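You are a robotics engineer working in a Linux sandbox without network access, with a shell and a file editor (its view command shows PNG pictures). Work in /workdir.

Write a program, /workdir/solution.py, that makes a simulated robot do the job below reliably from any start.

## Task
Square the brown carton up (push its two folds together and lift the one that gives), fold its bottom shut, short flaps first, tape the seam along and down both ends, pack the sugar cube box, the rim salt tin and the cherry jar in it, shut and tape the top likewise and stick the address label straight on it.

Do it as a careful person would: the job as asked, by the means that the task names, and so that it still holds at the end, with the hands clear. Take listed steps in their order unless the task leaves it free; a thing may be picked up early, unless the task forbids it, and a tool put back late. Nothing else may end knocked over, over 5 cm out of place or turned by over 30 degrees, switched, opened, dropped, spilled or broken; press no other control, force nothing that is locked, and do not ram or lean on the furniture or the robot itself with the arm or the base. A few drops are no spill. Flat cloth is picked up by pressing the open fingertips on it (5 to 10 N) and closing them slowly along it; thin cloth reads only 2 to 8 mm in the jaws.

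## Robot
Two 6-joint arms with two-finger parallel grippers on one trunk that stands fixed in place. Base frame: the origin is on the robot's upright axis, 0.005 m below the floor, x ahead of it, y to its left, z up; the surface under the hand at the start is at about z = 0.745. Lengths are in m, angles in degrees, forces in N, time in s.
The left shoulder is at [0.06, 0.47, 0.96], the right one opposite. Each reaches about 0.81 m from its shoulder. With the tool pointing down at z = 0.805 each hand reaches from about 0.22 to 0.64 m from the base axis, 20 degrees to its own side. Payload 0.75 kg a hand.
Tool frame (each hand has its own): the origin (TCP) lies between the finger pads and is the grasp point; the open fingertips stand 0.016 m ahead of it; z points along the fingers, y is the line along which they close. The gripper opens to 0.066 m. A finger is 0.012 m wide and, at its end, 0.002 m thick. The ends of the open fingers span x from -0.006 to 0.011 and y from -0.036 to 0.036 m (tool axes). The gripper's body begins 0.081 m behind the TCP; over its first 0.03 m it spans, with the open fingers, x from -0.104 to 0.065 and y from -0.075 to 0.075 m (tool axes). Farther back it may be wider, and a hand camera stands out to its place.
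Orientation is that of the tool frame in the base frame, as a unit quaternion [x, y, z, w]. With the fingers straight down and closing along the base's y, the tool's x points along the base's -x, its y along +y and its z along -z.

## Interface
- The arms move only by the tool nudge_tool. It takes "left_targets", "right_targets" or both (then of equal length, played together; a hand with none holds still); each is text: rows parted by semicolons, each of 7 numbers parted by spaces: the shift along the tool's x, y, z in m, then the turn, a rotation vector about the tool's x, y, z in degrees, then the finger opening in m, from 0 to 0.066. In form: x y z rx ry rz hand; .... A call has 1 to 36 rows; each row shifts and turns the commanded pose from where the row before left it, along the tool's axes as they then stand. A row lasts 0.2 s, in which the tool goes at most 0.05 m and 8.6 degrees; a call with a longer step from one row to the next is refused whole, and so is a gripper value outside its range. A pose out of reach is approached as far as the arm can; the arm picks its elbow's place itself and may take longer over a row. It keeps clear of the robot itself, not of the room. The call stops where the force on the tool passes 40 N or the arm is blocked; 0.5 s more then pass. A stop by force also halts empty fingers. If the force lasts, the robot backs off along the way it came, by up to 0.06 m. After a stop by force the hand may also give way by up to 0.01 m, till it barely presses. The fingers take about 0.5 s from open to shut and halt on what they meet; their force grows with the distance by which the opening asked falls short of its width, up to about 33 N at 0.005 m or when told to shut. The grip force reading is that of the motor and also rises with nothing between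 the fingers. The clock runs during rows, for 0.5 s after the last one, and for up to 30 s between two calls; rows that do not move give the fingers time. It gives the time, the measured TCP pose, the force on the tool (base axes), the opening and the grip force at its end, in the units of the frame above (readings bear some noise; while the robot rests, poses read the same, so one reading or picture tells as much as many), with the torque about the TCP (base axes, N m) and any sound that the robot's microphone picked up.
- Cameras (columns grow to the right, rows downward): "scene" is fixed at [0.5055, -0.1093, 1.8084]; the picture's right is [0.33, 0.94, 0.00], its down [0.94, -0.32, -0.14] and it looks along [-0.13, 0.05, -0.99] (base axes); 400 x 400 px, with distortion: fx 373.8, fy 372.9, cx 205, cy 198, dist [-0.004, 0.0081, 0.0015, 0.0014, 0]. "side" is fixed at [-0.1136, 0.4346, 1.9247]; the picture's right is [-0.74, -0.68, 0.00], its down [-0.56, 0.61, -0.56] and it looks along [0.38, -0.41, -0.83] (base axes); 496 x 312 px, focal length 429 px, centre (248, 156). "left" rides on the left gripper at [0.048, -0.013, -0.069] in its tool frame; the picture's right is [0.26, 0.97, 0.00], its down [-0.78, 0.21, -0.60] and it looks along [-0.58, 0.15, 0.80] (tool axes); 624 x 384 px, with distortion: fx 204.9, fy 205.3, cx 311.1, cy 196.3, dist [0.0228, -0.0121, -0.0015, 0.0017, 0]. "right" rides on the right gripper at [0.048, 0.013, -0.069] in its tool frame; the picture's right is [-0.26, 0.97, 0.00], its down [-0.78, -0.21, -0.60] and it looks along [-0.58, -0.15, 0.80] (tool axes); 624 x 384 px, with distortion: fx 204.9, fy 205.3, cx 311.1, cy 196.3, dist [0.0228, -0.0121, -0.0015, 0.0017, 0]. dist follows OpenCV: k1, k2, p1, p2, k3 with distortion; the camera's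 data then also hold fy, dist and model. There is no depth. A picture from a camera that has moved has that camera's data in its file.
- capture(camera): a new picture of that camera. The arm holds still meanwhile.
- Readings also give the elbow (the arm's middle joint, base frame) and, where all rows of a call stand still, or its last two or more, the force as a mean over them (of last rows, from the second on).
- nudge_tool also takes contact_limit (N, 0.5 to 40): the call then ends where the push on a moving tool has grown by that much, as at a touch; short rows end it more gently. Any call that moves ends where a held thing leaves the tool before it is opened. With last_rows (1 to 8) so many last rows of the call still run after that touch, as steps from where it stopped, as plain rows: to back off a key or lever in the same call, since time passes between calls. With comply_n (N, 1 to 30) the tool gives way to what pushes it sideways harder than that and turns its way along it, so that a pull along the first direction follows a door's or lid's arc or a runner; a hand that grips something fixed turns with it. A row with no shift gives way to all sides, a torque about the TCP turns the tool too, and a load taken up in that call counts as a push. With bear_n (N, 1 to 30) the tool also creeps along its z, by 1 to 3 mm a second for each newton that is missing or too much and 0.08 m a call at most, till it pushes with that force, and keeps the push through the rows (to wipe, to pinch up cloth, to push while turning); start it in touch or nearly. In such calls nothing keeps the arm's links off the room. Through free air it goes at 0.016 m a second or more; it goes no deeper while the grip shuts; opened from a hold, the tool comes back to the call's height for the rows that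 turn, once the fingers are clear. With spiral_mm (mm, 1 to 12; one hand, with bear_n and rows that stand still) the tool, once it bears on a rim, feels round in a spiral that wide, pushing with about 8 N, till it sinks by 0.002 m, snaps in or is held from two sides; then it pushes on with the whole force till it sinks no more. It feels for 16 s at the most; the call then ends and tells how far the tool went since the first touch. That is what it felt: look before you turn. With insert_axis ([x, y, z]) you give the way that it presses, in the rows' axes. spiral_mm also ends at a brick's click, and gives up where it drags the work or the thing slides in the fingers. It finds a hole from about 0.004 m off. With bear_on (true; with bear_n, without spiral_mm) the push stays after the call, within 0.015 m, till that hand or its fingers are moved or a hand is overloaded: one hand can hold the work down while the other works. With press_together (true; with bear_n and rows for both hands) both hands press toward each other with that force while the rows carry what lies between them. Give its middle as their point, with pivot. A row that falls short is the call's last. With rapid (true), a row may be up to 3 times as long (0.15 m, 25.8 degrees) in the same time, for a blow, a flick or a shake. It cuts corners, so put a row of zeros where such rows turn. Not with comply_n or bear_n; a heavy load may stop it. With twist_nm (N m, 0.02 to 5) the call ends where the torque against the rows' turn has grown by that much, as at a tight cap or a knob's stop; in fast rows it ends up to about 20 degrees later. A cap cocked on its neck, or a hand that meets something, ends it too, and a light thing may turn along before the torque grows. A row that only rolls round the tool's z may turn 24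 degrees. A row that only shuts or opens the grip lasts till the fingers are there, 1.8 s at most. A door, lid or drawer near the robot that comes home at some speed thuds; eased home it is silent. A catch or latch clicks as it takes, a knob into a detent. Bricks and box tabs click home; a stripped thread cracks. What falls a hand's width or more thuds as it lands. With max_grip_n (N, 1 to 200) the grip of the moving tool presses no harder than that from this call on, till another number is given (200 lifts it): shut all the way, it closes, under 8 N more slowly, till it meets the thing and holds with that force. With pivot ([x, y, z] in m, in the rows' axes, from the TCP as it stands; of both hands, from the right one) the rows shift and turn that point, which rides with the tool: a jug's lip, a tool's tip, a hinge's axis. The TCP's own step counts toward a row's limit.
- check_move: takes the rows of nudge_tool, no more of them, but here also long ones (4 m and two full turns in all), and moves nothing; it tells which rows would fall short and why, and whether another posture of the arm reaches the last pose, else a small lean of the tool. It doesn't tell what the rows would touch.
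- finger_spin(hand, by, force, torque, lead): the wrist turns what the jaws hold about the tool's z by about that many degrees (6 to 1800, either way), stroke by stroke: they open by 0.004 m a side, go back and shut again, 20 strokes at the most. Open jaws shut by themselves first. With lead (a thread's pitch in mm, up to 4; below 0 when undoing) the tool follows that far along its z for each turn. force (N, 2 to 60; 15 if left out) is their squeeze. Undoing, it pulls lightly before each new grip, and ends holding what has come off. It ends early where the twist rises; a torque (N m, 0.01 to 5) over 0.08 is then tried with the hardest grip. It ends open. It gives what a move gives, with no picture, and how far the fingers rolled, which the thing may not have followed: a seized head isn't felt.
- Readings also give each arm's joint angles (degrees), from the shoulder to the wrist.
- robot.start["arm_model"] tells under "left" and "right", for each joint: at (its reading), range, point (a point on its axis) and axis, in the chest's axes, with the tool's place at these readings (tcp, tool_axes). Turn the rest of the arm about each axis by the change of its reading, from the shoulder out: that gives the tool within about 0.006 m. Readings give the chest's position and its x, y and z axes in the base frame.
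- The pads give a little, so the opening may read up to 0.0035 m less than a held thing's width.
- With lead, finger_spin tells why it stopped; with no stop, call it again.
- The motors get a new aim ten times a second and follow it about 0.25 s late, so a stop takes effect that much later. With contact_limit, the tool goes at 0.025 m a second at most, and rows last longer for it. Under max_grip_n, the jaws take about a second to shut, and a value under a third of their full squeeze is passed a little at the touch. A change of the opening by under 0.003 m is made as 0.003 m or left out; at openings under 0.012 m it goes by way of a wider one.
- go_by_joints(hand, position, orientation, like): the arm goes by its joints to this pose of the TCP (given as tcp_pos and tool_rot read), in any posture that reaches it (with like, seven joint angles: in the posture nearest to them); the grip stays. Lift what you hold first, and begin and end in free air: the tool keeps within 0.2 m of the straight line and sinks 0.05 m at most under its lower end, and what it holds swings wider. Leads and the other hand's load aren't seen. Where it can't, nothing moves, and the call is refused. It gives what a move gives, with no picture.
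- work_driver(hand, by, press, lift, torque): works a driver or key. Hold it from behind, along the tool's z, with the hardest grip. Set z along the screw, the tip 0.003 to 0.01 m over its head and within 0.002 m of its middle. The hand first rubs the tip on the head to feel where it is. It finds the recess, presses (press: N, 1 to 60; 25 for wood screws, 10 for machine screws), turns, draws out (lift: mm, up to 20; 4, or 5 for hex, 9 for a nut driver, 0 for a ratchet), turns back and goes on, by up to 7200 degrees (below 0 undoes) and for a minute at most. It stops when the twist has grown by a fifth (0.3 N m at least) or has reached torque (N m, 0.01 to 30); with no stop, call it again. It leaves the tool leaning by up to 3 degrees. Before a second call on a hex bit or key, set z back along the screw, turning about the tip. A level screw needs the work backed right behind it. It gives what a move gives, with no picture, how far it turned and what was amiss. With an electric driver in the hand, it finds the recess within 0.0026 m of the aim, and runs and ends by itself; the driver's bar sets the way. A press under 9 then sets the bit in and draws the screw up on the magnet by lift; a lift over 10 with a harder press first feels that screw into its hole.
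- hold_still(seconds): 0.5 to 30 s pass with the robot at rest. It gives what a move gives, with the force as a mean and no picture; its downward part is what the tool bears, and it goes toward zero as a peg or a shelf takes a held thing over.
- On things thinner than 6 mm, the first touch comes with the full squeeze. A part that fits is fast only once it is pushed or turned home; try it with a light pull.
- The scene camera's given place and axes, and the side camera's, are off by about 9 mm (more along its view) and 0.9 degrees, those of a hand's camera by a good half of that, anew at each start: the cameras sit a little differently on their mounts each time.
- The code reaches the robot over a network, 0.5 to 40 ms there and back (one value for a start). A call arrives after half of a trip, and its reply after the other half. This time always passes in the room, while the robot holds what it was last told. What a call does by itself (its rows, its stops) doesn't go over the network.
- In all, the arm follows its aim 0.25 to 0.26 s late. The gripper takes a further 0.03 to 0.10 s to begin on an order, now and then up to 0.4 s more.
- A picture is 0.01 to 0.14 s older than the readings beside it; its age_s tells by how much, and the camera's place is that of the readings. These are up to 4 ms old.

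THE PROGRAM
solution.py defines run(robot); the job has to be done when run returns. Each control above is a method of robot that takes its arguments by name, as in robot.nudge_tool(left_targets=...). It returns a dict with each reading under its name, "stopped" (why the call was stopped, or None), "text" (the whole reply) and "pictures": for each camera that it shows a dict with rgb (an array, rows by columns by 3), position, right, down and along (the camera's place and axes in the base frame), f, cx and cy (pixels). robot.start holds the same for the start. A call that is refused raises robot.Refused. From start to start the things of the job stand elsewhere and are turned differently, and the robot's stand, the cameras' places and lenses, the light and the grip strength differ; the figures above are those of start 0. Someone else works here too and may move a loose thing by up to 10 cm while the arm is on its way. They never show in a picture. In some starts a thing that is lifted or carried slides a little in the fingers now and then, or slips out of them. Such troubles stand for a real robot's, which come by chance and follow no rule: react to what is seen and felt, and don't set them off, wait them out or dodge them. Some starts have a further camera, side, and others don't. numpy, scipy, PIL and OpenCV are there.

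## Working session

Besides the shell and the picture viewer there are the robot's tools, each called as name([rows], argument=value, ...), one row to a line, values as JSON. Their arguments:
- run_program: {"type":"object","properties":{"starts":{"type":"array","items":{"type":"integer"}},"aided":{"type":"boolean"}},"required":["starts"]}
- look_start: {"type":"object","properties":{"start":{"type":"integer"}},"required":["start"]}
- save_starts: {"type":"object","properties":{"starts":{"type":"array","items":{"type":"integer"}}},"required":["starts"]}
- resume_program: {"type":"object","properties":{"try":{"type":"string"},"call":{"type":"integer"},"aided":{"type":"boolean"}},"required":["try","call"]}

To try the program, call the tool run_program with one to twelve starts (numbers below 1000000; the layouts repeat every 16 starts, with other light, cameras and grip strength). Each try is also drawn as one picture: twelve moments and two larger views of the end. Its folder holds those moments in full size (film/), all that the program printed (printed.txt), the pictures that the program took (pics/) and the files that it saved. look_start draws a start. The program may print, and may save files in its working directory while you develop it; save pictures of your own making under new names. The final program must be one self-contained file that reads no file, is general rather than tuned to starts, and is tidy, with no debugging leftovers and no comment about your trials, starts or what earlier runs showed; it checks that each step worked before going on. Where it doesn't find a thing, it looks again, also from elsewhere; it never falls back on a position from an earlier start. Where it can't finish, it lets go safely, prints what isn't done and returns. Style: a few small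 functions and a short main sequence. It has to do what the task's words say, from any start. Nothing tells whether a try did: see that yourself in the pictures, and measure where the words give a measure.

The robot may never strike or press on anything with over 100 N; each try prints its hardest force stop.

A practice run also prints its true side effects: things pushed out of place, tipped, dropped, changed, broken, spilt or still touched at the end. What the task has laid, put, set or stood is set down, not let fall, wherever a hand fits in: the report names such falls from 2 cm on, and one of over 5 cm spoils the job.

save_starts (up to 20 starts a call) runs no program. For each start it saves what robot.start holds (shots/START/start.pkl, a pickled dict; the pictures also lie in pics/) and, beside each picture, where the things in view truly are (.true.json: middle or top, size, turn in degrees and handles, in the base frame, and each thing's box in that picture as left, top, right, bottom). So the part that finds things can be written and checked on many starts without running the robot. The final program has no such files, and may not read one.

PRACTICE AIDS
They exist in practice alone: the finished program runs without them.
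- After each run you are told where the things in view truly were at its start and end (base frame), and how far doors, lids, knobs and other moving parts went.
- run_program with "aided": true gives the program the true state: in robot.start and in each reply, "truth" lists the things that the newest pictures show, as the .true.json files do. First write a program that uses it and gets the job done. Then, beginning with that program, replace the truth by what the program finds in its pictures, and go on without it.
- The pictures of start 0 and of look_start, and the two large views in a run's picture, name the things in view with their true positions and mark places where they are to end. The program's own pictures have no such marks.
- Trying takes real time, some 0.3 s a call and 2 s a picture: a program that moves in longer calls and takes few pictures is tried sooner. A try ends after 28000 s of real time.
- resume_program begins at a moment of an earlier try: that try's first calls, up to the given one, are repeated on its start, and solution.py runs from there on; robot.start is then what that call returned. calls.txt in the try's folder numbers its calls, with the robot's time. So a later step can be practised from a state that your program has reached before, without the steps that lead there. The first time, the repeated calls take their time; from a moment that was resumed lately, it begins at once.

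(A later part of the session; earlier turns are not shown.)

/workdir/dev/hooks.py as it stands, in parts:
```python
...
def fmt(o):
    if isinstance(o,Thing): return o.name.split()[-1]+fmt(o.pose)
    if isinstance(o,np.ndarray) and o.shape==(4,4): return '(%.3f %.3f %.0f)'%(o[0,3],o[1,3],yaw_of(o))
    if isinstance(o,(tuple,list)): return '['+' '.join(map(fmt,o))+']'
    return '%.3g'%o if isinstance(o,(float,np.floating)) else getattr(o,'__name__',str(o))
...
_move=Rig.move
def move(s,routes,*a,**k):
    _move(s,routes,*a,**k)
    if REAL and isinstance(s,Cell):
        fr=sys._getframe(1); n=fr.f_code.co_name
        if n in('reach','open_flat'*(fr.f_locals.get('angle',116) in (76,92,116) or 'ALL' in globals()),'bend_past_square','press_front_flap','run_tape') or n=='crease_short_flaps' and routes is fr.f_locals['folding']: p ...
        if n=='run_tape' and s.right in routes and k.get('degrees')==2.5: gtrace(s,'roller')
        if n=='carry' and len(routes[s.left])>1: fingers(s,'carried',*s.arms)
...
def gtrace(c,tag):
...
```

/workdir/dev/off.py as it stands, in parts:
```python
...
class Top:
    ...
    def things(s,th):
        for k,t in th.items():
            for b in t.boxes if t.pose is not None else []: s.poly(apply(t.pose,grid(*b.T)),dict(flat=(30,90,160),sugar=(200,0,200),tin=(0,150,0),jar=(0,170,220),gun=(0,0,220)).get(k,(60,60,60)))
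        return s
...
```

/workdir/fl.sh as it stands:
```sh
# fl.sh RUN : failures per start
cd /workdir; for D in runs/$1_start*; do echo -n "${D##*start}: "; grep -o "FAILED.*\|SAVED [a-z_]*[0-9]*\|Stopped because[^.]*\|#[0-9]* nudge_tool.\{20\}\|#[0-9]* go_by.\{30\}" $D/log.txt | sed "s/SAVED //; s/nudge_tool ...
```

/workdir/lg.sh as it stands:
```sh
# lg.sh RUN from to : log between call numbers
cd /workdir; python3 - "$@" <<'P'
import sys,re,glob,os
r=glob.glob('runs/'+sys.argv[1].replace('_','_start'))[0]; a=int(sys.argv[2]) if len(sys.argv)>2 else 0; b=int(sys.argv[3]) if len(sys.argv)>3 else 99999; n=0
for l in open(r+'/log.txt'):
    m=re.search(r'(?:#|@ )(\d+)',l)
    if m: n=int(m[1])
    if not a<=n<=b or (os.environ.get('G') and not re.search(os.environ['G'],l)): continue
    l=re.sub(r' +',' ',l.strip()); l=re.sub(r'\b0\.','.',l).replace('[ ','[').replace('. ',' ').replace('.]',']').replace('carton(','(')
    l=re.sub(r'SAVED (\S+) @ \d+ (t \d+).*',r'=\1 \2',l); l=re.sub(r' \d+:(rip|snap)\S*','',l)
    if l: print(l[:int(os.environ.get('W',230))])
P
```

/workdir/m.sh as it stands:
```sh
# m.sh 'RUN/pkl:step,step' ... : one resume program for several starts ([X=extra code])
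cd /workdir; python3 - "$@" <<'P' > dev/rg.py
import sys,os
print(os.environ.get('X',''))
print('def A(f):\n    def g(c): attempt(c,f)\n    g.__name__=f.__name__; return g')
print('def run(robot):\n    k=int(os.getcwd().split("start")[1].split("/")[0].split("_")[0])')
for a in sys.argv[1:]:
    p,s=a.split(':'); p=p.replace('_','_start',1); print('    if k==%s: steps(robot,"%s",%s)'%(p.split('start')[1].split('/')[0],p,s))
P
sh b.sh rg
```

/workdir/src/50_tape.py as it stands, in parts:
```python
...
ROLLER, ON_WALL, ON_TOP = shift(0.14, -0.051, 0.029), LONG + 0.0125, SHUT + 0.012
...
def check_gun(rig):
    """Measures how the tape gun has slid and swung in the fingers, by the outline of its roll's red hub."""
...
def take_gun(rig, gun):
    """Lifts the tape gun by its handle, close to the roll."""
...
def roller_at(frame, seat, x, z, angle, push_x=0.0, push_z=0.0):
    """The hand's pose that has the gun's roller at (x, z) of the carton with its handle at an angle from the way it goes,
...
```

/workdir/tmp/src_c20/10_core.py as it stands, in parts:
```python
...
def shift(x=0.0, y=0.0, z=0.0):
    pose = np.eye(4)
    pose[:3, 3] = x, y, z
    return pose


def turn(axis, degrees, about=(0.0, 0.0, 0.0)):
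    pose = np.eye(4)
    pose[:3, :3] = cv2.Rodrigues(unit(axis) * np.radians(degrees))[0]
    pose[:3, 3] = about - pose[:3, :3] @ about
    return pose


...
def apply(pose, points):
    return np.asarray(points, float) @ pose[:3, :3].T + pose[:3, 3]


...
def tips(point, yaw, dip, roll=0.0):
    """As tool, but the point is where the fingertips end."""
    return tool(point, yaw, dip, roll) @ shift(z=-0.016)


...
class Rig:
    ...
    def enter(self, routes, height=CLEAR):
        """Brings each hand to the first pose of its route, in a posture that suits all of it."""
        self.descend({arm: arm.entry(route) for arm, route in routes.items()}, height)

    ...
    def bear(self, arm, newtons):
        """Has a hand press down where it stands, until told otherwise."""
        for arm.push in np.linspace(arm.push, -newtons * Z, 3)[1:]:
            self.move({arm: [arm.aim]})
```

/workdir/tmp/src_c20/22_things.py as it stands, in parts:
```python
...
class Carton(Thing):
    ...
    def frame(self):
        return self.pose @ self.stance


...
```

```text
truly, at the end (base frame, m): brown carton middle [0.467, -0.253, 0.799], turned -83.0 degrees; sugar cube box middle [0.564, -0.006, 0.759], turned -14.0 degrees; brown carton inside top [0.381, -0.264, 0.75], turned -83.0 degrees; rim salt tin middle [0.374, -0.182, 0.766], turned 178.0 degrees; cherry jar middle [0.424, 0.076, 0.765], turned -28.0 degrees; address label middle [0.491, 0.121, 0.817], turned -92.0 degrees; brown carton right top flap middle [0.396, -0.382, 0.894], turned to -0.0 degrees (shut 90.0, open 0.0); brown carton back top flap middle [0.295, -0.269, 0.898], turned to 1.3 degrees (shut 90.0, open 0.0); brown carton front top flap middle [0.467, -0.253, 0.898], turned to -0.0 degrees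 (shut 90.0, open 0.0); brown carton right wall middle [0.396, -0.382, 0.799], turned to 91.8 degrees (shut 90.0, open 0.0); brown carton back wall middle [0.294, -0.269, 0.799], turned to 88.2 degrees (shut 90.0, open 0.0); brown carton left top flap middle [0.366, -0.14, 0.894], turned to 0.0 degrees (shut 90.0, open 0.0)
truly, parts that move: brown carton back wall turns from 90 (shut) to 0 (open) degrees: 178 at the start, 45 to 178 on the way, 88.2 at the end; brown carton back top flap turns from 90 (shut) to 0 (open) degrees: 0 at the start, 0 to 1.6 on the way, 1.3 at the end; brown carton back bottom flap turns from 90 (shut) to 0 (open) degrees: 0 at the start, -0.1 to 90.3 on the way, 90.1 at the end; brown carton front top flap turns from 90 (shut) to 0 (open) degrees: 0 at the start, 0 to 2.4 on the way, -0 at the end; brown carton left wall turns from 90 (shut) to 0 (open) degrees: 2 at the start, 2 to 135 on the way, 91.8 at the end; brown carton left top flap turns from 90 (shut) to 0 (open) degrees: 0 at the start, 0 to 0 on the way, 0 at the end; brown carton front bottom flap turns from 90 (shut) to 0 (open) degrees: 0 at the start, 0 to 90.3 on the way, 90.1 at the end; brown carton left bottom flap turns from 90 (shut) to 0 (open) degrees: 0 at the start, 0 to 108.8 on the way, 89.8 at the end

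start 321: the program ran to its end; ended at 1523 s after 862 calls; force stops 0; side effects: none; picture: runs/152_start321/film.png
truly, at the start (base frame, m): brown carton middle [0.392, -0.229, 0.745], turned -87.0 degrees; sugar cube box middle [0.275, 0.011, 0.76], turned -87.0 degrees; brown carton inside top [0.342, -0.231, 0.832], turned -87.0 degrees; rim salt tin middle [0.429, 0.166, 0.76], turned -84.0 degrees; cherry jar middle [0.285, 0.147, 0.773], turned 18.0 degrees; address label middle [0.483, 0.051, 0.819], turned -87.0 degrees; label feeder middle [0.509, 0.052, 0.781], turned -87.0 degrees; brown carton left wall middle [0.39, -0.194, 0.752], turned to 2.0 degrees (shut 90.0, open 0.0); brown carton left top flap middle [0.485, -0.189, 0.752], turned to 0.0 degrees (shut 90.0, open 0.0); brown carton front top flap middle [0.49, -0.224, 0.745], turned to 0.0 degrees (shut 90.0, open 0.0); brown carton left bottom flap middle [0.295, -0.198, 0.752], turned to 0.0 degrees (shut 90.0, open 0.0); brown carton front bottom flap middle [0.293, -0.234, 0.745], turned to 0.0 degrees (shut 90.0, open 0.0); brown carton back wall middle [0.4, -0.399, 0.755], turned to 178.0 degrees (shut 90.0, open 0.0); brown carton back top flap middle [0.498, -0.394, 0.755], turned to 0.0 degrees (shut 90.0, open 0.0); brown carton back bottom flap middle [0.301, -0.403, 0.755], turned to 0.0 degrees (shut 90.0, open 0.0); leaflet middle [0.774, -0.296, 0.876], turned -87.0 degrees
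truly, at the end (base frame, m): brown carton middle [0.492, -0.118, 0.801], turned -47.0 degrees; address label middle [0.45, -0.137, 0.858], turned -135.0 degrees; brown carton right top flap middle [0.482, -0.232, 0.853], turned to 89.9 degrees (shut 90.0, open 0.0); brown carton back top flap middle [0.394, -0.203, 0.856], turned to 90.1 degrees (shut 90.0, open 0.0); brown carton right wall middle [0.511, -0.264, 0.801], turned to 91.7 degrees (shut 90.0, open 0.0); red tape gun middle [0.433, -0.664, 0.772], turned 11.0 degrees; brown carton back wall middle [0.362, -0.233, 0.801], turned to 88.3 degrees (shut 90.0, open 0.0); brown carton front top flap middle [0.461, -0.147, 0.856], turned to 90.1 degrees (shut 90.0, open 0.0)
truly, parts that move: brown carton left wall turns from 90 (shut) to 0 (open) degrees: 2 at the start, 2 to 135 on the way, 91.7 at the end; brown carton left top flap turns from 90 (shut) to 0 (open) degrees: 0 at the start, 0 to 107.5 on the way, 89.9 at the end; brown carton front top flap turns from 90 (shut) to 0 (open) degrees: 0 at the start, -1 to 90.3 on the way, 90.1 at the end; brown carton left bottom flap turns from 90 (shut) to 0 (open) degrees: 0 at the start, 0 to 105.5 on the way, 89.7 at the end; brown carton front bottom flap turns from 90 (shut) to 0 (open) degrees: 0 at the start, -0.3 to 90.3 on the way, 90 at the end; brown carton back wall turns from 90 (shut) to 0 (open) degrees: 178 at the start, 45 to 178 on the way, 88.3 at the end; brown carton back top flap turns from 90 (shut) to 0 (open) degrees: 0 at the start, -0.3 to 90.3 on the way, 90.1 at the end; brown carton back bottom flap turns from 90 (shut) to 0 (open) degrees: 0 at the start, -0.5 to 90.3 on the way, 90 at the end
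```

```bash
cd /workdir; W=420 sh fl.sh 152; for k in 307 308 309 310 311 312 314 315 317 319 320 321; do echo $k $(grep -h "^tail\|shows" runs/152_start$k/log.txt | sed 's/tail //; s/  shows /S/' | tr '\n' ';'); done
```

```text
307:  sq102 st133 cr167 pl193 shut227 tape314 up370 pack_one417 pack_one471 FAILED the hand does not hold the rim salt tin [pack_one, pack, move_away, remove, h, move_good, holds, require] fail482 pack_one534 cr578 pl606 shut640 tape715 label786 return_gun805 

308:  sq138 st171 cr205 pl234 shut268 tape343 up405 pack_one452 pack_one499 pack_one546 cr563 pl594 #614 None left hand out  shut631 tape707 label776 return_gun783 

309:  sq103 st134 cr168 pl195 shut229 tape306 up366 pack_one392 pack_one439 pack_one486 cr503 pl533 shut567 FAILED the tape gun has been moved [tape, take_gun, confirm] fail581 tape669 label738 return_gun757 

310:  sq137 st189 cr223 pl250 shut284 FAILED the tape does not run along the seam and down both ends [tape, require] fail375 pl404 tape500 up557 pack_one605 pack_one652 #667 stopped in row 21 ( #671 stopped in row 3 (r #675 stopped in row 3 (r #679 stopped in row 3 (r #683 stopped in row 3 (r FAILED a move was cut short [pack_one, pack, h, move_good, move, move, play, play, require] fail686 FAILED the cherry jar has been 

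311:  sq220 st251 cr285 pl312 shut346 tape436 up515 pack_one541 pack_one567 pack_one593 cr610 pl640 shut674 tape750 label819 return_gun838 

312:  sq135 st166 cr200 pl227 shut261 #270 stopped in row 7 (r FAILED something has slipped out of the fingers [tape, take_gun, move, move, play, play, require] fail274 tape367 up427 pack_one473 FAILED the hand does not hold the rim salt tin [pack_one, pack, h, move_good, holds, require] fail484 pack_one536 FAILED there is no room to take a good [pack_one, require] fail566 FAILED there is no room to take a good [pack_one,

314:  sq140 st171 cr205 pl232 shut266 tape342 up423 pack_one471 pack_one518 #550 stopped in row 9 (r FAILED something has slipped out of the fingers [pack_one, pack, h, move_good, move, move, play, play, require] fail553 #590 stopped in row 6 (l FAILED something has slipped out of the fingers [pack_one, pack, move_away, remove, h, move_good, move, move, play, play, require] fail593 pack_one645 cr662 pl692 shut726 tape802 

315:  sq142 st175 cr209 pl236 shut270 tape359 up422 pack_one470 pack_one517 FAILED the hand does not hold the cherry jar [pack_one, pack, move_away, remove, h, move_good, holds, require] fail528 pack_one601 cr618 pl650 shut684 tape759 label828 return_gun847 

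317:  sq137 st167 cr201 pl226 shut260 tape351 FAILED the carton did not roll over [up, require] fail410 up485 FAILED the right arm does not reach [pack_one, pack, h, move_good, move, move, trace] fail518 #549 stopped in row 9 (l FAILED something has slipped out of the fingers [pack_one, pack, move_away, remove, h, move_good, move, move, play, play, require] fail552 FAILED the right arm does not reach [pack_one, pack, h, m

319:  sq158 st191 cr225 pl253 shut287 tape364 up427 pack_one474 pack_one501 FAILED the sugar cube box has been moved [pack_one, pack, h, move_good, reach_good, confirm] fail535 pack_one579 #581 None left hand out  cr607 pl638 shut672 tape748 label817 return_gun836 

320:  FAILED the hand does not hold the sugar cube box [sq, lay_out, make_room, move_away, remove, h, move_good, holds, require] fail71 sq214 FAILED the cherry jar has been moved [st, make_room, move_away, remove, h, drag_good, reach_good, confirm] fail229 FAILED the cherry jar has been moved [st, make_room, move_away, remove, h, drag_good, reach_good, confirm] fail261 st309 cr343 pl370 shut404 tape494 up555 pack_one602 F

321:  sq138 st170 cr204 pl231 shut265 tape341 up400 pack_one449 #460 stopped in row 6 (l FAILED something has slipped out of the fingers [pack_one, pack, move_away, remove, h, move_good, move, move, play, play, require] fail463 #521 stopped in row 5 (r FAILED something has slipped out of the fingers [pack_one, pack, h, move_good, move, move, play, play, require] fail524 pack_one576 pack_one603 cr620 pl649 shut683 tape759 

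307 S0.91;-1 0.92;1 0.37;S0.09;S0.79;-1 0.40;1 0.39;S0.24;S0.91;
308 S0.99;-1 0.97;1 0.39;S0.11;S1.00;-1 0.44;1 0.39;S0.24;S0.92;
309 S0.93;-1 0.87;1 0.48;S0.11;S0.98;-1 0.31;1 0.35;S0.22;S0.86;
310 S1.00;-1 0.78;1 0.01;S1.00;-1 0.79;1 -0.00;S1.00;-1 0.79;1 0.49;S0.08;S1.00;-1 0.00;1 -0.01;S1.00;-1 -0.00;1 -0.00;S1.00;-1 0.00;1 0.01;S1.00;-1 0.01;1 -0.01;S1.00;-1 -0.00;1 0.01;
311 S1.00;-1 0.81;1 0.34;S0.10;S1.00;-1 0.61;1 0.42;S0.25;S0.97;
312 S0.96;-1 0.76;1 0.33;S0.16;
314 S0.99;-1 0.86;1 0.40;S0.09;S0.99;-1 0.39;1 0.36;S0.24;S0.91;
315 S0.96;-1 0.91;1 0.41;S0.10;S0.98;-1 0.41;1 0.41;S0.27;S0.97;
317 S0.87;-1 0.88;1 0.36;-1 0.15;-1 -0.01;S0.11;S1.00;-1 0.60;1 0.38;S0.25;S0.95;
319 S0.99;-1 0.80;1 0.39;S0.08;S0.99;-1 0.54;1 0.42;S0.25;S0.96;
320 S1.00;-1 0.73;1 0.38;S0.06;
321 S1.00;-1 0.77;1 0.35;S0.06;S1.00;-1 0.33;1 0.35;S0.25;S0.98;
```

```bash
cd /workdir && for k in 307 308 309 310 311 312 314 315 317 319 320 321; do grep -h " roller rigid \[-1[2-4]" runs/152_start$k/log.txt | sed 's/\.\([] ]\)/\1/g; s/  */ /g; s/\[ /[/g; s/roller rigid//' | awk -v k=$k '{print k,$0}' | grep -v "\] [78][0-9] true"; done
```

```text
307 #285  [-125 5 30] 18 true [-138 7 14] 23.9 out -2 lag [-4 -0 5] w22.7 elbow 73
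307 #686  [-123 8 33] 18 true [-139 3 15] 24.0 out 1 lag [-2 5 5] w22.7 elbow 57
308 #314  [-126 2 27] 18 true [-139 8 8] 24.6 out -3 lag [-4 -4 2] w22.8 elbow 74
308 #677  [-127 4 31] 19 true [-139 -1 20] 23.4 out 1 lag [-3 -1 4] w22.3 elbow 68
309 #276  [-128 3 25] 18 true [-139 -3 17] 22.2 out -0 lag [-7 -3 -0] w22.0 elbow 73
309 #639  [-130 3 24] 18 true [-139 -2 18] 21.4 out 1 lag [-8 -1 -1] w22.0 elbow 70
310 #344  [-128 6 20] 19 true [-140 -4 1] 26.6 out 1 lag [-6 2 -2] w23.3 elbow 78
310 #470  [-129 3 22] 19 true [-139 -8 6] 25.3 out 2 lag [-7 -1 -0] w23.0 elbow 77
310 #916  [-124 4 18] 19 true [-140 -21 -6] 28.3 out 6 lag [-0 0 -3] w23.6 elbow 68
310 #1197  [-126 4 16] 19 true [-140 -16 -5] 27.7 out 5 lag [-2 1 -6] w23.5 elbow 71
311 #405  [-130 3 18] 20 true [-138 -3 15] 21.5 out 0 lag [-5 -0 0] w21.8 elbow 99
311 #721  [-132 1 28] 20 true [-139 -4 22] 21.5 out 1 lag [-7 -3 5] w21.8 elbow 70
312 #338  [-129 4 22] 19 true [-138 -5 8] 25.3 out -0 lag [-6 -3 0] w22.9 elbow 79
314 #313  [-128 2 29] 18 true [-140 -2 19] 22.7 out -1 lag [-6 -4 5] w22.1 elbow 73
314 #773  [-126 4 28] 19 true [-138 -4 19] 22.8 out 1 lag [-4 -1 6] w22.3 elbow 74
315 #330  [-127 3 26] 19 true [-140 -5 16] 23.4 out -0 lag [-4 -2 4] w22.1 elbow 71
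315 #730  [-127 3 18] 21 true [-139 -5 11] 24.7 out 1 lag [-0 -2 2] w21.8 elbow 82
317 #320  [-125 6 28] 18 true [-139 13 9] 23.9 out -2 lag [-4 0 2] w22.6 elbow 71
317 #934  [-126 4 31] 18 true [-137 1 16] 22.6 out 0 lag [-5 -1 5] w22.6 elbow 61
319 #334  [-130 4 17] 21 true [-139 -3 14] 22.1 out -0 lag [-4 -0 -1] w21.8 elbow 91
319 #719  [-129 3 20] 21 true [-138 -4 16] 22.8 out 1 lag [-3 -1 2] w21.8 elbow 81
320 #464  [-131 3 24] 19 true [-139 -4 15] 23.3 out -1 lag [-7 -3 3] w22.0 elbow 78
321 #312  [-128 5 23] 19 true [-140 1 12] 24.0 out 1 lag [-6 -1 0] w22.4 elbow 72
321 #730  [-128 0 27] 18 true [-139 -3 15] 23.3 out 1 lag [-7 -5 2] w22.4 elbow 66
```

```bash
cd /workdir && W=175 G='gun|roller|FAIL|tail|plan run|LOC' sh lg.sh 152_310 280 500 | cut -c1-175; echo; W=175 G='gun |roller|FAIL|plan run' sh lg.sh 152_310 860 1400 | grep -v spot | cut -c1-150
```

```text
#284 LOC (.369 -.187 -45) moved (.009 .005 3) skew -0 hits [109] err [-3 -3 4] yaw .3 roll 0 tilt .0 th 92 fl 89 89 90 90 | 0 ? 2 0
?room_to_tape 0s [(.369 -.187 -45) 118 0] room 11; ?take_gun 0s no; plan move_it_away 0s room 12 [(.391 -.583 18)]
plan remove 0s room 15 [shove_gun gun(.301 -.583 18) (.391 -.583 18) 90 180]
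spot gun .68 (.299 -.580 20) [-5 1] 1
spot gun .96 (.392 -.583 18) [-4 -1] 0
#309 gun hits 56 believed [5 - 20] -16.0 true [6 -3 25] in -.6 out -16.2 w 21.9
plan run_tape 0s room 11 [(.369 -.187 -45) 118 0]
#316 gun hits 55 believed [4 - 20] -16.1 true [-2 -1 21] in -1.1 out -16.3 w 21.9
#324 roller rigid [64 4 69] 79 true [62 -3 70] 80.3 out 1 lag [1 -2 10] w21.9 elbow 96
#333 gun hits 51 believed [6 - 21] -13.3 true [- - 24] in -1.3 out -13.6 w 21.9
#337 roller rigid [-116 9 66] 79 true [-118 4 70] 80.4 out -0 lag [3 3 8] w21.9 elbow 94
#340 gun hits 50 believed [6 - 23] -10.9 true [- -1 26] in -1.3 out -11.8 w 21.9
#344 roller rigid [-128 6 20] 19 true [-140 -4 1] 26.6 out 1 lag [-6 2 -2] w23.3 elbow 78
#369 LOC (.368 -.186 -45) moved (-.001 .001 0) skew -0 hits [213] err [-2 -2 4] yaw -.0 roll -0 tilt .1 th 92 fl 90 90 90 90 | 0 ? 1 1
tail -1 .78
tail 1 .01
FAILED the tape does not run along the seam and down both ends ['tape', 'require']
#386 LOC (.369 -.186 -45) moved (.001 .000 0) skew -0 hits [145] err [-2 -2 4] yaw -.1 roll -0 tilt .1 th 92 fl 90 90 90 90 | 0 ? 1 1
#399 LOC (.367 -.187 -44) moved (-.001 -.001 0) skew -1 hits [207] err [-2 -1 4] yaw -.6 roll -0 tilt .1 th 92 fl 90 90 90 90 | 0 ? 1 1
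tail -1 .79
tail 1 -.00
#423 LOC (.369 -.186 -45) moved (.001 .002 -1) skew -1 hits [114] err [-3 -2 4] yaw -.0 roll -0 tilt .1 th 92 fl 90 90 90 90 | 0 ? 1 1
?take_gun 0s [gun(.392 -.583 18)] room 13; spot gun .97 (.403 -.585 17) [-3 1] 0
#435 gun hits 57 believed [3 - 20] -16.1 true [4 -4 25] in -1.1 out -16.3 w 21.9
plan run_tape 0s room 14 [(.369 -.186 -45) 106 0]
#442 gun hits 57 believed [3 - 20] -16.2 true [-3 -2 22] in -.9 out -16.4 w 21.9
#450 roller rigid [62 5 69] 79 true [58 5 71] 80.8 out -1 lag [-2 -1 11] w21.9 elbow 96
#459 gun hits 54 believed [5 - 20] -14.8 true [-2 - 22] in -1.0 out -15.7 w 21.9
#463 roller rigid [-119 8 67] 79 true [-121 2 71] 79.8 out 0 lag [-1 3 8] w21.9 elbow 92
#466 gun hits 53 believed [5 - 22] -12.3 true [-2 -1 25] in -.8 out -12.9 w 21.9
#470 roller rigid [-129 3 22] 19 true [-139 -8 6] 25.3 out 2 lag [-7 -1 -] w23.0 elbow 77
#495 LOC (.367 -.186 -44) moved (-.001 -.001 1) skew -0 hits [203] err [-1 -1 4] yaw -.8 roll 0 tilt .0 th 92 fl 90 90 90 90 | 0 ? 1 1
tail -1 .79
tail 1 .49

#882 gun hits 48 believed [6 - 26] -13.5 true [7 -3 31] in -.8 out -13.1 w 21.9
plan run_tape 0s room 13 [(.390 -.231 -60) 118 0]
#888 gun hits 46 believed [8 - 25] -13.4 true [2 -2 25] in -1.3 out -13.8 w 21.9
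#896 roller rigid [66 8 68] 79 true [65 - 70] 80.0 out 0 lag [3  10] w21.9 elbow 115
#905 gun hits 43 believed [10 - 27] -10.2 true [3 - 28] in -1.3 out -10.8 w 21.9
#909 roller rigid [-115 12 66] 79 true [-115 4 70] 80.0 out 0 lag [4 4 8] w21.9 elbow 106
#912 gun hits 42 believed [9 - 29] -6.9 true [3 - 30] in -.9 out -8.0 w 21.9
#916 roller rigid [-124 4 18] 19 true [-140 -21 -6] 28.3 out 6 lag [-  -3] w23.6 elbow 68
FAILED the tape does not run along the seam and down both ends ['tape', 'require']
FAILED the carton does not slide to where there is room ['place_for_taping', 'bring_carton']
FAILED the carton does not slide to where there is room ['tape', 'g', 'place_for_taping', 'bring_carton']
#1163 gun hits 49 believed [5 - 25] -13.9 true [7 -3 29] in -.8 out -13.8 w 21.9
plan run_tape 0s room 15 [(.385 -.233 -60) 118 0]
#1169 gun hits 49 believed [5 - 25] -13.8 true [-2 -2 26] in -1.3 out -14.5 w 21.9
#1177 roller rigid [64 8 68] 79 true [61 -2 70] 80.3 out 1 lag [ - 10] w21.9 elbow 117
#1186 gun hits 45 believed [7 - 27] -10.3 true [ -1 28] in -1.4 out -11.1 w 21.9
#1190 roller rigid [-117 12 65] 79 true [-119 2 70] 80.3 out 1 lag [2 5 7] w21.9 elbow 108
#1193 gun hits 44 believed [6 - 29] -6.4 true [-1 - 31] in -.6 out -7.3 w 21.9
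#1197 roller rigid [-126 4 16] 19 true [-140 -16 -5] 27.7 out 5 lag [-2 1 -6] w23.5 elbow 71
FAILED the tape does not run along the seam and down both ends ['tape', 'require']
#1288 gun hits 42 believed [11 - 27] -12.4 true [13 -2 32] in -.4 out -12.6 w 21.9
plan run_tape 0s room 15 [(.386 -.233 -60) 118 0]
#1294 gun hits 42 believed [11 - 27] -12.6 true [5 -1 27] in -1.3 out -13.1 w 21.9
#1302 roller rigid [80 3 59] 77 true [118 -10 68] 66.4 out 4 lag [8 1 ] w25.4 elbow 116
#1311 gun hits 21 believed [-11 - 35] -3.4 true [1 12 32] in 10.5 out -8.3 w 25.4
#1315 roller rigid [-118 3 50] 79 true [-114 -114 34] 79.4 out 32 lag [2 4 -9] w19.2 elbow 116
FAILED the tape gun has slipped in the fingers ['tape', 'perform', 'run_tape', 'h', 'check_gun', 'require']
FAILED the tape gun has been moved ['tape', 'take_gun', 'confirm']
Stopped because the tape gun has been moved Not done: tape the top, stick the label on, put the tape gun back.
```

```bash
cd /workdir && ls runs/152_start310/ | grep "shut\|fail" | tr '\n' ' '; cat > tmp/fine.py <<'E'
def st(c,*stages,skew=0):
    F=c.carton.frame
    for s in stages: _move(c,{c.right:[turn(Z,skew,apply(F,(s[0],0,0)))@roller_at(F,c.right.held,*s)]},step=.005,degrees=2.5); gtrace(c,fmt(s)+' sk %d'%skew)
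def first(c):
    left,right=c.arms; frame=c.carton.frame; angle=118; take_gun(c,c.things['gun'])
    route=lambda S:[roller_at(frame,right.held,*s) for s in S]
    c.enter({right:route([(0.16,0.12,100),(ON_WALL,.012,angle),(.06,ON_TOP,80),(-.122,ON_TOP,80),(-.142,.04,22)])}); check_gun(c); c.bear(left,18)
    st(c,(0.16, 0.12, 100), (0.155, 0.012, angle), (ON_WALL, 0.012, angle),(ON_WALL, 0.012, angle, -2),(ON_WALL, 0.012, angle, -4.5))
    for k in (2,4,6,0,-2,-4,-6): st(c,(ON_WALL, 0.012, angle, -4.5),skew=k)
    st(c,(ON_WALL, 0.028, angle),(ON_WALL, 0.028, angle,-4.5),(ON_WALL, 0.028, 112,-4.5),(ON_WALL, 0.028, 106,-4.5),(ON_WALL, 0.028, 124,-4.5),(ON_WALL, 0.028, 130,-4.5),(ON_WALL, 0.028, 130))
    st(c,(ON_WALL, 0.044, angle),*[(ON_WALL, 0.044, angle,-p) for p in (4.5,6,7.5,9)])
    st(c,(ON_WALL, ON_TOP, angle - 8, -3),(0.095, ON_TOP, 84, 0, -6), (0.06, ON_TOP, 80, 0, -6))
    check_gun(c); c.bear(left,0); left.grip=0.; beside=frame@tips([-.05,0.066,0.06],-35,32,-30)
    c.move({left: [shift(z=0.025) @ left.aim, shift(z=0.02) @ beside, beside]}); c.bear(left,22)
    st(c,(-0.122, ON_TOP, 80, 0, -6)); check_gun(c)
def second(c):
    st(c,(-0.122, ON_TOP, 78), (-0.13, ON_TOP, 45), (-0.141, 0.064, 25),(-0.142, 0.04, 22),(-ON_WALL,.04,22,2),(-ON_WALL,.04,22,4.5),*[(-ON_WALL,.04,a,4.5) for a in (18,14,10)])
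    st(c,(-0.142, 0.04, 10)); check_gun(c); st(c,(-0.142, 0.02, 22),(-ON_WALL,.02,22,4.5))
    for k in (2,4,6,0,-2,-4,-6): st(c,(-ON_WALL, 0.02, 22, 4.5),skew=k)
E
```

```text
fail1102.pkl fail1103.pkl fail1228.pkl fail1318.pkl fail1349.pkl fail375.pkl fail686.pkl fail724.pkl fail947.pkl shut284.pkl shut870.pkl 
```

```bash
cd /workdir && W=260 sh lg.sh 152_312 470 660 | cut -c1-260 | head -60
```

```text
#473 LOC (.407 -.157 -76) moved (.000 .000 -0) skew 2 hits [194] err [ 1 -3] yaw .4 roll -180 tilt -.0 th 92 fl 89 89 ? 90 | 0 0 0 1
=pack_one473 t 834
?move_good 1s [tin(.369 .018 0) (.388 -.078 134) 1 330 53 .23] room 5; plan move_good 1s room 5 [tin(.369 .018 0) (.388 -.078 134) 1 330 53 .23]
spot tin .76 (.367 .017 0) [-1 1]
FAILED the hand does not hold the rim salt tin ['pack_one', 'pack', 'perform', 'h', 'move_good', 'holds', 'require']
#484 err [ 1 -3] yaw .4 roll -180 tilt .0 th 92 fl 89 89 90 90 | 0 ? 0 1
=fail484 t 856
spot tin .52 (.408 .077 0) [-3 3]
#510 LOC (.407 -.157 -76) moved (.000 -.000 0) skew 2 hits [197] err [ 1 -3] yaw .3 roll -180 tilt -.0 th 92 fl 89 89 ? 90 | 0 0 0 1
?move_good 0s no; ?move_good 0s [jar(.332 .169 0) (.426 -.236 -136) 1 60 53 .23] room 12; plan move_good 0s room 12 [jar(.332 .169 0) (.426 -.236 -136) 1 60 53 .23]
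spot jar .86 (.330 .167 0) [-3 -2]
#527 left jar [2 8 -3] yaw -144 w 65.8 59.5
#536 LOC (.407 -.157 -76) moved (.000 -.000 -0) skew 2 hits [197] err [ 1 -3] yaw .4 roll -180 tilt -.0 th 92 fl 89 89 ? 90 | 0 0 0 1
=pack_one536 t 978
?move_good 0s no; ?stand_aside 0s no; ?work_on_the_carton 0s [(.380 -.255 -82) 1] room 12; plan slide 0s room 12 [(.407 -.157 -76) (.380 -.255 -82) -1 45 30]
#550 felt roll 180 th 92 l[-94 91 -31 -127 34 -30] f19 r[94 -89 -33 127 -32 -32] f27 lag 6
#553 felt roll -180 th 92 l[-93 91 -31 -126 34 -31] f22 r[95 -87 -33 127 -29 -33] f20 lag 7
#555 carried roll -180 th 92 l[-94 91 -30 -127 34 -30] f25 r[95 -86 -33 127 -28 -33] f21 lag 8
#565 LOC (.382 -.257 -82) moved (.002 .001 -0) skew 3 hits [193] err [ 1 -3] yaw .3 roll -180 tilt -.0 th 92 fl 89 89 ? 90 | 0 0 0 0
?stand_aside 0s [(.382 -.257 -82)] room 15; ?move_good 0s no; ?move_good 0s no; ?move_good 0s no;
FAILED there is no room to take a good ['pack_one', 'require']
#566 err [ 1 -3] yaw .3 roll -180 tilt -.0 th 92 fl 89 89 ? 90 | 0 0 0 0
=fail566 t 1052
#583 LOC (.381 -.257 -82) moved (-.000 -.000 0) skew 2 hits [188] err [1 1 -3] yaw .2 roll -180 tilt -.0 th 92 fl 89 89 ? 90 | 0 0 0 0
?move_good 0s no; ?stand_aside 0s [(.381 -.257 -82)] room 15; ?move_good 0s no; ?move_good 0s no; ?move_good 1s no;
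FAILED there is no room to take a good ['pack_one', 'require']
#584 err [1 1 -3] yaw .2 roll -180 tilt -.0 th 92 fl 89 89 ? 90 | 0 0 0 0
=fail584 t 1107
#601 LOC (.381 -.257 -82) moved (.000 -.000 0) skew 3 hits [191] err [1 1 -3] yaw .1 roll -180 tilt -.0 th 92 fl 89 89 ? 90 | 0 0 0 0
?move_good 0s no; ?stand_aside 0s [(.381 -.257 -82)] room 15; ?move_good 0s no; ?move_good 0s no; ?move_good 0s no;
FAILED there is no room to take a good ['pack_one', 'require']
#602 err [1 1 -3] yaw .1 roll -180 tilt -.0 th 92 fl 89 89 ? 90 | 0 0 0 0
=fail602 t 1163
#619 LOC (.382 -.257 -82) moved (.001 .001 -0) skew 3 hits [189] err [  -3] yaw .2 roll -180 tilt -.0 th 92 fl 89 89 ? 90 | 0 0 0 0
?move_good 0s no; ?stand_aside 0s [(.382 -.257 -82)] room 15; ?move_good 0s no; ?move_good 0s no; ?move_good 0s no;
FAILED there is no room to take a good ['pack_one', 'require']
#620 err [  -3] yaw .2 roll -180 tilt -.0 th 92 fl 89 89 ? 90 | 0 0 0 0
=fail620 t 1218
#637 LOC (.382 -.257 -82) moved (-.000 -.000 -0) skew 3 hits [190] err [ 1 -3] yaw .3 roll -180 tilt -.0 th 92 fl 89 89 ? 90 | 0 0 0 0
?move_good 0s no; ?stand_aside 0s [(.382 -.257 -82)] room 15; ?move_good 0s no; ?move_good 0s no; ?move_good 0s no;
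FAILED there is no room to take a good ['pack_one', 'require']
#638 err [ 1 -3] yaw .3 roll -180 tilt .0 th 92 fl 89 ? ? 90 | 0 0 0 0
=fail638 t 1274
Stopped because there is no room to take a good Not done: pack the goods, fold the top shut, tape the top, stick the label on, put the tape gun back.
```

```bash
cd /workdir && X="$(cat tmp/fine.py)" sh m.sh 152_310/shut870:first,second; cat src/60_pack.py; W=230 sh lg.sh 152_320 556 720 | grep -v "LOC\|err \[" | cut -c1-230 | head -40
```

```text
built


# ---------------------------------------------------------------- the goods

SLOTS = {"sugar": (0.001, [(0, 76), (180, 76)]),
         "tin": (-0.081, [(0, 115), (180, 53)]),
         "jar": (0.082, [(180, 115), (0, 53)])}


def grasp_of(good, yaw, dip):
    return tips(0.017 * heading(yaw, dip) * (1, 1, 0) + (good.boxes[0, 1, 2] / 2 - 0.007) * Z, yaw, dip)


def bearings(good):
    """The directions from which a good fits between the fingers."""
    return range(0, 360, 30 if good.round else 180)


def reach_good(rig, arm, good, yaw, dip, hold, route, opening=OPEN):
    """Looks at a good from close by, in a posture that suits a route, and goes on to a hold on it."""
    arm.grip = OPEN
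    rig.park(rig.arms[arm is rig.left])
    above = tips(0.12 * Z - 0.04 * heading(yaw), yaw, np.clip(dip, 56, 90))
    rig.enter({arm: [good.pose @ above, good.pose @ hold, *route]})
    rig.confirm(arm, good)
    arm.grip = opening
    rig.move({arm: [good.pose @ hold @ shift(z=-0.055), good.pose @ hold]})


def drag_good(rig, good, end, side, yaw, dip):
    """Slides a good over the table under the fingertips."""
    arm, (reach, _, height) = rig.arms[side], good.boxes[0, 1]
    poses, hold = [between(good.pose, end, share) for share in (0.25, 0.5, 0.75, 1)], tips(height * Z, yaw, dip)
    rig.fill(np.vstack([apply(pose, good.points) for pose in poses]))
    route = [pose @ hold for pose in poses]
    reach_good(rig, arm, good, yaw, dip, hold, route, 2 * reach - 0.03)
    rig.bear(arm, 6)
    rig.move({arm: route}, step=0.007, degrees=3)
    rig.bear(arm, 0)
    rig.move({arm: [shift(z=0.07) @ arm.aim]}, step=0.015)


def move_good(rig, good, end, side, yaw, dip, height=0.085):
    """Picks a good up, carries it at some height and sets it down."""
    arm, grasp, (length, width, _) = rig.arms[side], grasp_of(good, yaw, dip), 2 * good.boxes[0, 1]
    rig.stand([end[:3, 3]])

    def route():
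        inward = 0.2 * (height - 0.085) * unit((arm.shoulder - good.pose[:3, 3]) * (1, 1, 0))
        poses = shift(z=0.085) @ good.pose, shift(*inward + height * Z) @ good.pose, shift(z=height) @ end, end
        return [pose @ grasp for pose in poses]

    reach_good(rig, arm, good, yaw, dip, grasp, route())
    rig.settle(arm)
    rig.jaws(arm, width - 0.014, 14)
    arm.cargo, arm.taken = good, arm.q
    centres = grid(np.array([0, -0.5, 0.5]) * (length - width), [0], [0.025])
    arm.load = 0.1, np.c_[apply(inverse(grasp), centres), [0.02] * 3]
    for pose in route():
        rig.holds(arm, width - 0.008, width + 0.006, good.name)
        rig.move({arm: [pose]}, step=0.012, degrees=4)
    arm.load = NO_LOAD
    rig.jaws(arm, width + 0.01)
    rig.move({arm: [shift(z=height) @ arm.aim]}, step=0.015)


def remove(rig, motion, *option):
    motion(rig, *option)


def removals(thing, end):
    """The motions, each with its option, that might take a loose thing to another place on the table."""
    if thing.name == "tape gun":
        return [(shove_gun, thing, end, dip, roll) for dip, roll in SHOVES]
    turns, end = (0, -40, 40) if thing.round else (0, 180), alike(end, thing.pose)
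    lifts = [(move_good, thing, end @ turn(Z, by), side, yaw, dip)
             for dip, yaw, side, by in itertools.product((90, 75, 62), bearings(thing), (0, 1), turns)]
    return lifts + [(drag_good, thing, end, side, yaw + 90, dip)
                    for dip, yaw, side in itertools.product((90, 83), bearings(thing), (0, 1))]


def move_away(cell, thing, near, check, least=-0.004):
    """Moves a loose thing to the place nearest to a pose at which it passes a rehearsed check.

    A good is kept within the left hand's reach if that can be done."""
    def move_it_away(rig, end):
        if thing.name != "tape gun":
            rig.leave(max(0.67 - np.hypot(*(end[:2, 3] - cell.left.shoulder[:2])), least + 0.001))
        rig.fill(apply(end, thing.points))
        rig.stand([end[:3, 3]])
        check(rig, thing.at(end))
        rig.also(remove, removals(thing, end))

    ends = around(near, span(0.21, 0.03), span(0.12, 0.03), [0] if thing.round else span(30 + 30 * thing.tipped, 30))
    end, = choose(cell, move_it_away, zip(ends), cell.besides(thing), least)
    _, _, turned, *_ = perform(cell, remove, removals(thing, end), cell.besides(thing), least)
    thing.pose = end if thing.round else turned
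    for arm in cell.arms:
        if not arm.push.any():
            cell.park(arm)


def free(cell, thing, motion, options):
    """Slides a loose thing to where a motion can take it, unless it can as it lies."""
    if not possible(cell, motion, options(thing), cell.besides(thing), 0.003):
        move_away(cell, thing, thing.pose, lambda rig, moved: rig.also(motion, options(moved)))


def make_room(cell, motion, options):
    """Chooses an option for a motion of the carton. If all are cramped, loose things are moved out of the way."""
    options, loose = list(options), [cell.things[name] for name in ("gun", *SLOTS) if name in cell.things]
    option = possible(cell, motion, options, cell.besides(cell.carton), 0.003)
    while not option:
        option = choose(cell, motion, options, cell.besides(cell.carton, *loose))
        least = min(0.005, rehearse(cell, motion, [option], [])[1] - 0.002)
        try:
            for thing in loose:
                if not possible(cell, motion, [option], [thing], least):
                    move_away(cell, thing, thing.pose,
                              lambda rig, moved: rehearse(cell, motion, [option], [moved.grown()], least))
        except Cramped:
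            loose.remove(thing)
            option = None
    return option


def put_right(cell, thing, motion, options, arms):
    """Brings a thing that has tipped over back the right way up."""
    while before := thing.tipped:
        free(cell, thing, motion, options)
        perform(cell, motion, options(thing), cell.besides(thing))
        cell.find(thing, [], thing.pose[:3, 3], 0.15, arms)
        require(thing.tipped < before, "the %s has tipped over" % thing.name)


def raisings(jar):
    """The options of move_good that set a fallen jar upright."""
    return [(jar, jar.pose @ place(0, 0, 0.031, by) @ turn(Y, -90) @ shift(z=-0.025), side, yaw, dip)
            for by, side, (yaw, dip) in itertools.product((0, 40, -40, 80, -80), (0, 1), ((180, 38), (0, 130)))]


def pack(cell, name, least):
    """Puts a good in its place on the carton's floor."""
    carton, good, (x, leanings) = cell.carton, cell.things[name], SLOTS[name]
    walls = Thing("walls", None, [np.sort(np.array(box) * (side, side, 1), 0) for side in (-1, 1) for box in (
        [(0.122, -WIDE, 0), (LONG, WIDE, 0.196)], [(-LONG, 0.087, 0), (LONG, WIDE, 0.2)])], None).at(carton.pose)
    things = [*cell.besides(good, carton), walls]

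    def ways(good):
        return [(good, carton.pose @ place(x, 0, 0.009, facing - yaw), side, yaw, dip, 0.23)
                for (facing, dip), side, yaw in itertools.product(leanings, (1, 0), bearings(good))]

    put_right(cell, good, move_good, raisings, cell.arms)
    if not possible(cell, move_good, ways(good), things, least):
        handy = place(0.3, 0.03, good.pose[2, 3], 0 if good.round else 90)
        move_away(cell, good, handy, lambda rig, moved: rig.also(move_good, ways(moved), things), least)
    perform(cell, move_good, ways(good), things)
    del cell.things[name]
    cell.locate(carton)


def pack_one(cell):
    """Packs the next good that can be got at. If none can, the carton is slid aside, and then the good itself."""
    def lifts(good):
        return itertools.product([good], [good.pose], (0, 1), bearings(good), (90, 75, 62))

    def stand_aside(rig, carton):
        require(carton.pose[1, 3] < -0.235, "the carton is near the goods")

    def outside(good):
        return np.any(np.abs((inverse(cell.carton.pose) @ good.pose)[:2, 3]) > (LONG, WIDE))

    names = [name for name in SLOTS if name in cell.things and outside(cell.things[name])]
    for (stage, least), name in itertools.product(enumerate((0.004, 0.004, 0.001, -0.004)), names):
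        with contextlib.suppress(Cramped):
            if stage == 1:
                bring_carton(cell, ACROSS, stand_aside)
            if stage > 1:
                free(cell, cell.things[name], move_good, lifts)
            return pack(cell, name, least)
    require(not names, "there is no room to take a good")
#572 left tin [ -3 3] yaw -100 w 63.5 65.7
plan move_good 0s room 12 [tin(.270 .030 0) (.379 -.100 -83) 1 0 115 .23]
spot tin .60 (.266 .031 0) [-4 4]
#593 left tin [6 3 1] yaw -101 w 63.5 63.8
=pack_one602 t 1132
?move_good 0s no; ?move_good 0s no; ?stand_aside 0s no; ?work_on_the_carton 0s [(.380 -.255 -82) 1] room 12; plan slide 0s room 12 [(.388 -.181 -83) (.380 -.255 -82) -1 45 30]
#616 felt roll 180 th 92 l[-97 91 -24 -130 36 -24] f22 r[89 -89 -29 121 -33 -29] f25 lag 6
#618 felt roll 180 th 92 l[-97 90 -24 -130 35 -24] f23 r[89 -89 -29 121 -33 -29] f19 lag 7
#620 carried roll -180 th 92 l[-96 89 -24 -130 34 -24] f18 r[89 -89 -29 122 -34 -28] f14 lag 7
?stand_aside 0s [(.381 -.257 -83)] room 15; ?move_good 0s no; ?stand_aside 0s [(.381 -.257 -83)] room 15; ?move_good 0s no; ?move_good 0s no; ?move_good 0s no; ?move_good 0s no; ?move_good 0s no;
FAILED there is no room to take a good ['pack_one', 'require']
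=fail631 t 1204
?move_good 0s no; ?move_good 0s no; ?stand_aside 0s [(.381 -.258 -83)] room 15; ?move_good 0s no; ?stand_aside 0s [(.381 -.258 -83)] room 15; ?move_good 0s no; ?move_good 0s no; ?move_good 0s no; ?move_good 0s no; ?move_good 0s no
FAILED there is no room to take a good ['pack_one', 'require']
=fail649 t 1260
?move_good 0s no; ?move_good 0s no; ?stand_aside 0s [(.381 -.257 -83)] room 15; ?move_good 0s no; ?stand_aside 0s [(.381 -.257 -83)] room 15; ?move_good 0s no; ?move_good 0s no; ?move_good 0s no; ?move_good 0s no; ?move_good 0s no
FAILED there is no room to take a good ['pack_one', 'require']
=fail667 t 1316
?move_good 0s no; ?move_good 0s no; ?stand_aside 0s [(.382 -.257 -82)] room 15; ?move_good 0s no; ?stand_aside 0s [(.382 -.257 -82)] room 15; ?move_good 0s no; ?move_good 0s no; ?move_good 0s no; ?move_good 0s no; ?move_good 0s no
FAILED there is no room to take a good ['pack_one', 'require']
=fail685 t 1372
?move_good 0s no; ?move_good 0s no; ?stand_aside 0s [(.381 -.257 -82)] room 15; ?move_good 0s no; ?stand_aside 0s [(.381 -.257 -82)] room 15; ?move_good 0s no; ?move_good 0s no; ?move_good 0s no; ?move_good 0s no; ?move_good 0s no
FAILED there is no room to take a good ['pack_one', 'require']
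=fail703 t 1427
Stopped because there is no room to take a good Not done: pack the goods, fold the top shut, tape the top, stick the label on, put the tape gun back.
```

```bash
cd /workdir && cat src/30_plan.py
```

```text
# ---------------------------------------------------------------- planning

AMPLE = 0.015
ROBOT_BASE = [(-0.3, -0.8, 0.78), (0.186, 0.8, 0.846)]


class Rehearsal(Rig):
    """Goes through motions in thought and keeps the least room that they leave. Fails where that gets too small."""

    def __init__(self, cell, things, least):
        self.arms = self.left, self.right = [copy.copy(arm) for arm in cell.arms]
        self.cell, self.things, self.least, self.room = cell, things, least, AMPLE
        solids = [(np.eye(4), np.array(ROBOT_BASE))] + [(thing.pose, box) for thing in things for box in thing.boxes]
        self.frames = np.array([inverse(pose @ shift(*box.mean(0))) for pose, box in solids])
        self.halves = np.array([np.diff(box, axis=0) / 2 for _, box in solids])

    def leave(self, room):
        self.room = min(self.room, room + self.cell.daring)
        require(self.room > self.least, "there is no room")

    def also(self, motion, options, things=None):
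        """Counts the room that a separate motion has at best."""
        self.leave(rehearse(self.cell, motion, options, self.things if things is None else things, self.least)[1])

    def fill(self, points, radii=0.0):
        out = np.abs(points @ self.frames[:, :3, :3].transpose(0, 2, 1) + self.frames[:, None, :3, 3]) - self.halves
        self.leave(np.min(np.linalg.norm(np.maximum(out, 0), axis=2) + np.minimum(out.max(2), 0) - radii))

    def avoid(self, arm, thing):
        other, balls = Rehearsal(self.cell, [thing], self.least), arm.balls(arm.q)
        other.fill(balls[:, :3], balls[:, 3])
        self.leave(other.room)

    def stand(self, points):
        self.leave(min(cv2.pointPolygonTest(self.cell.table, (x, y), True) for x, y, _ in points) - 0.005)

    def look(self, *arms):
        return []

    def confirm(self, arm, thing):
        pass

    def holds(self, arm, low, high, name):
        pass

    def feel(self, steps, count, give, free=None):
        self.move({arm: [shift(*count / 3 * step) @ arm.aim] for arm, step in steps.items()})

    def touch_table(self, arm):
        self.stand([arm.aim[:3, 3]])
        self.move({arm: [shift(z=-0.012) @ arm.aim]})

    def trace(self, routes, step, degrees):
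        paths = super().trace(routes, 0.03, 12)
        self.leave(min(arm.leeway([arm.q, *path]) for arm, path in paths.items()))
        return paths

    def play(self, paths, **options):
        for arm, path in paths.items():
            balls = np.vstack([arm.balls(q) for q in path])
            self.fill(balls[:, :3], balls[:, 3])
            self.jump(arm, path[-1])
        left, right = (arm.balls(arm.q) for arm in self.arms)
        self.leave(0.005 + np.min(np.linalg.norm(left[:, None, :3] - right[:, :3], axis=2) - left[:, 3:] - right[:, 3]))

    def jump(self, arm, q):
        arm.goal = arm.reading = q - arm.offset
        return True

    def swing(self, goals, degrees=None):
        super().swing(goals, 15)


def rehearse(cell, motion, options, things, least=-0.004):
    """The best option for a motion among some things, and the room it leaves. The less room, the more are tried."""
    best = None
    for i, option in enumerate(options):
        rehearsal = Rehearsal(cell, things, least)
        with contextlib.suppress(Failed):
            motion(rehearsal, *option)
            best, least = (option, rehearsal.room), rehearsal.room + 0.001
        if best and least >= 0.8 * AMPLE * 0.99 ** i:
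            break
    if not best:
        raise Cramped("there is no room to " + motion.__name__.replace("_", " "))
    return best


def possible(cell, motion, options, things, least):
    try:
        return rehearse(cell, motion, options, things, least)[0]
    except Failed:
        return None


def choose(cell, motion, options, things, least=-0.004):
    return rehearse(cell, motion, options, things, least)[0]


def perform(cell, motion, options, things, least=-0.004):
    option = choose(cell, motion, options, things, least)
    motion(cell, *option)
    return option
```

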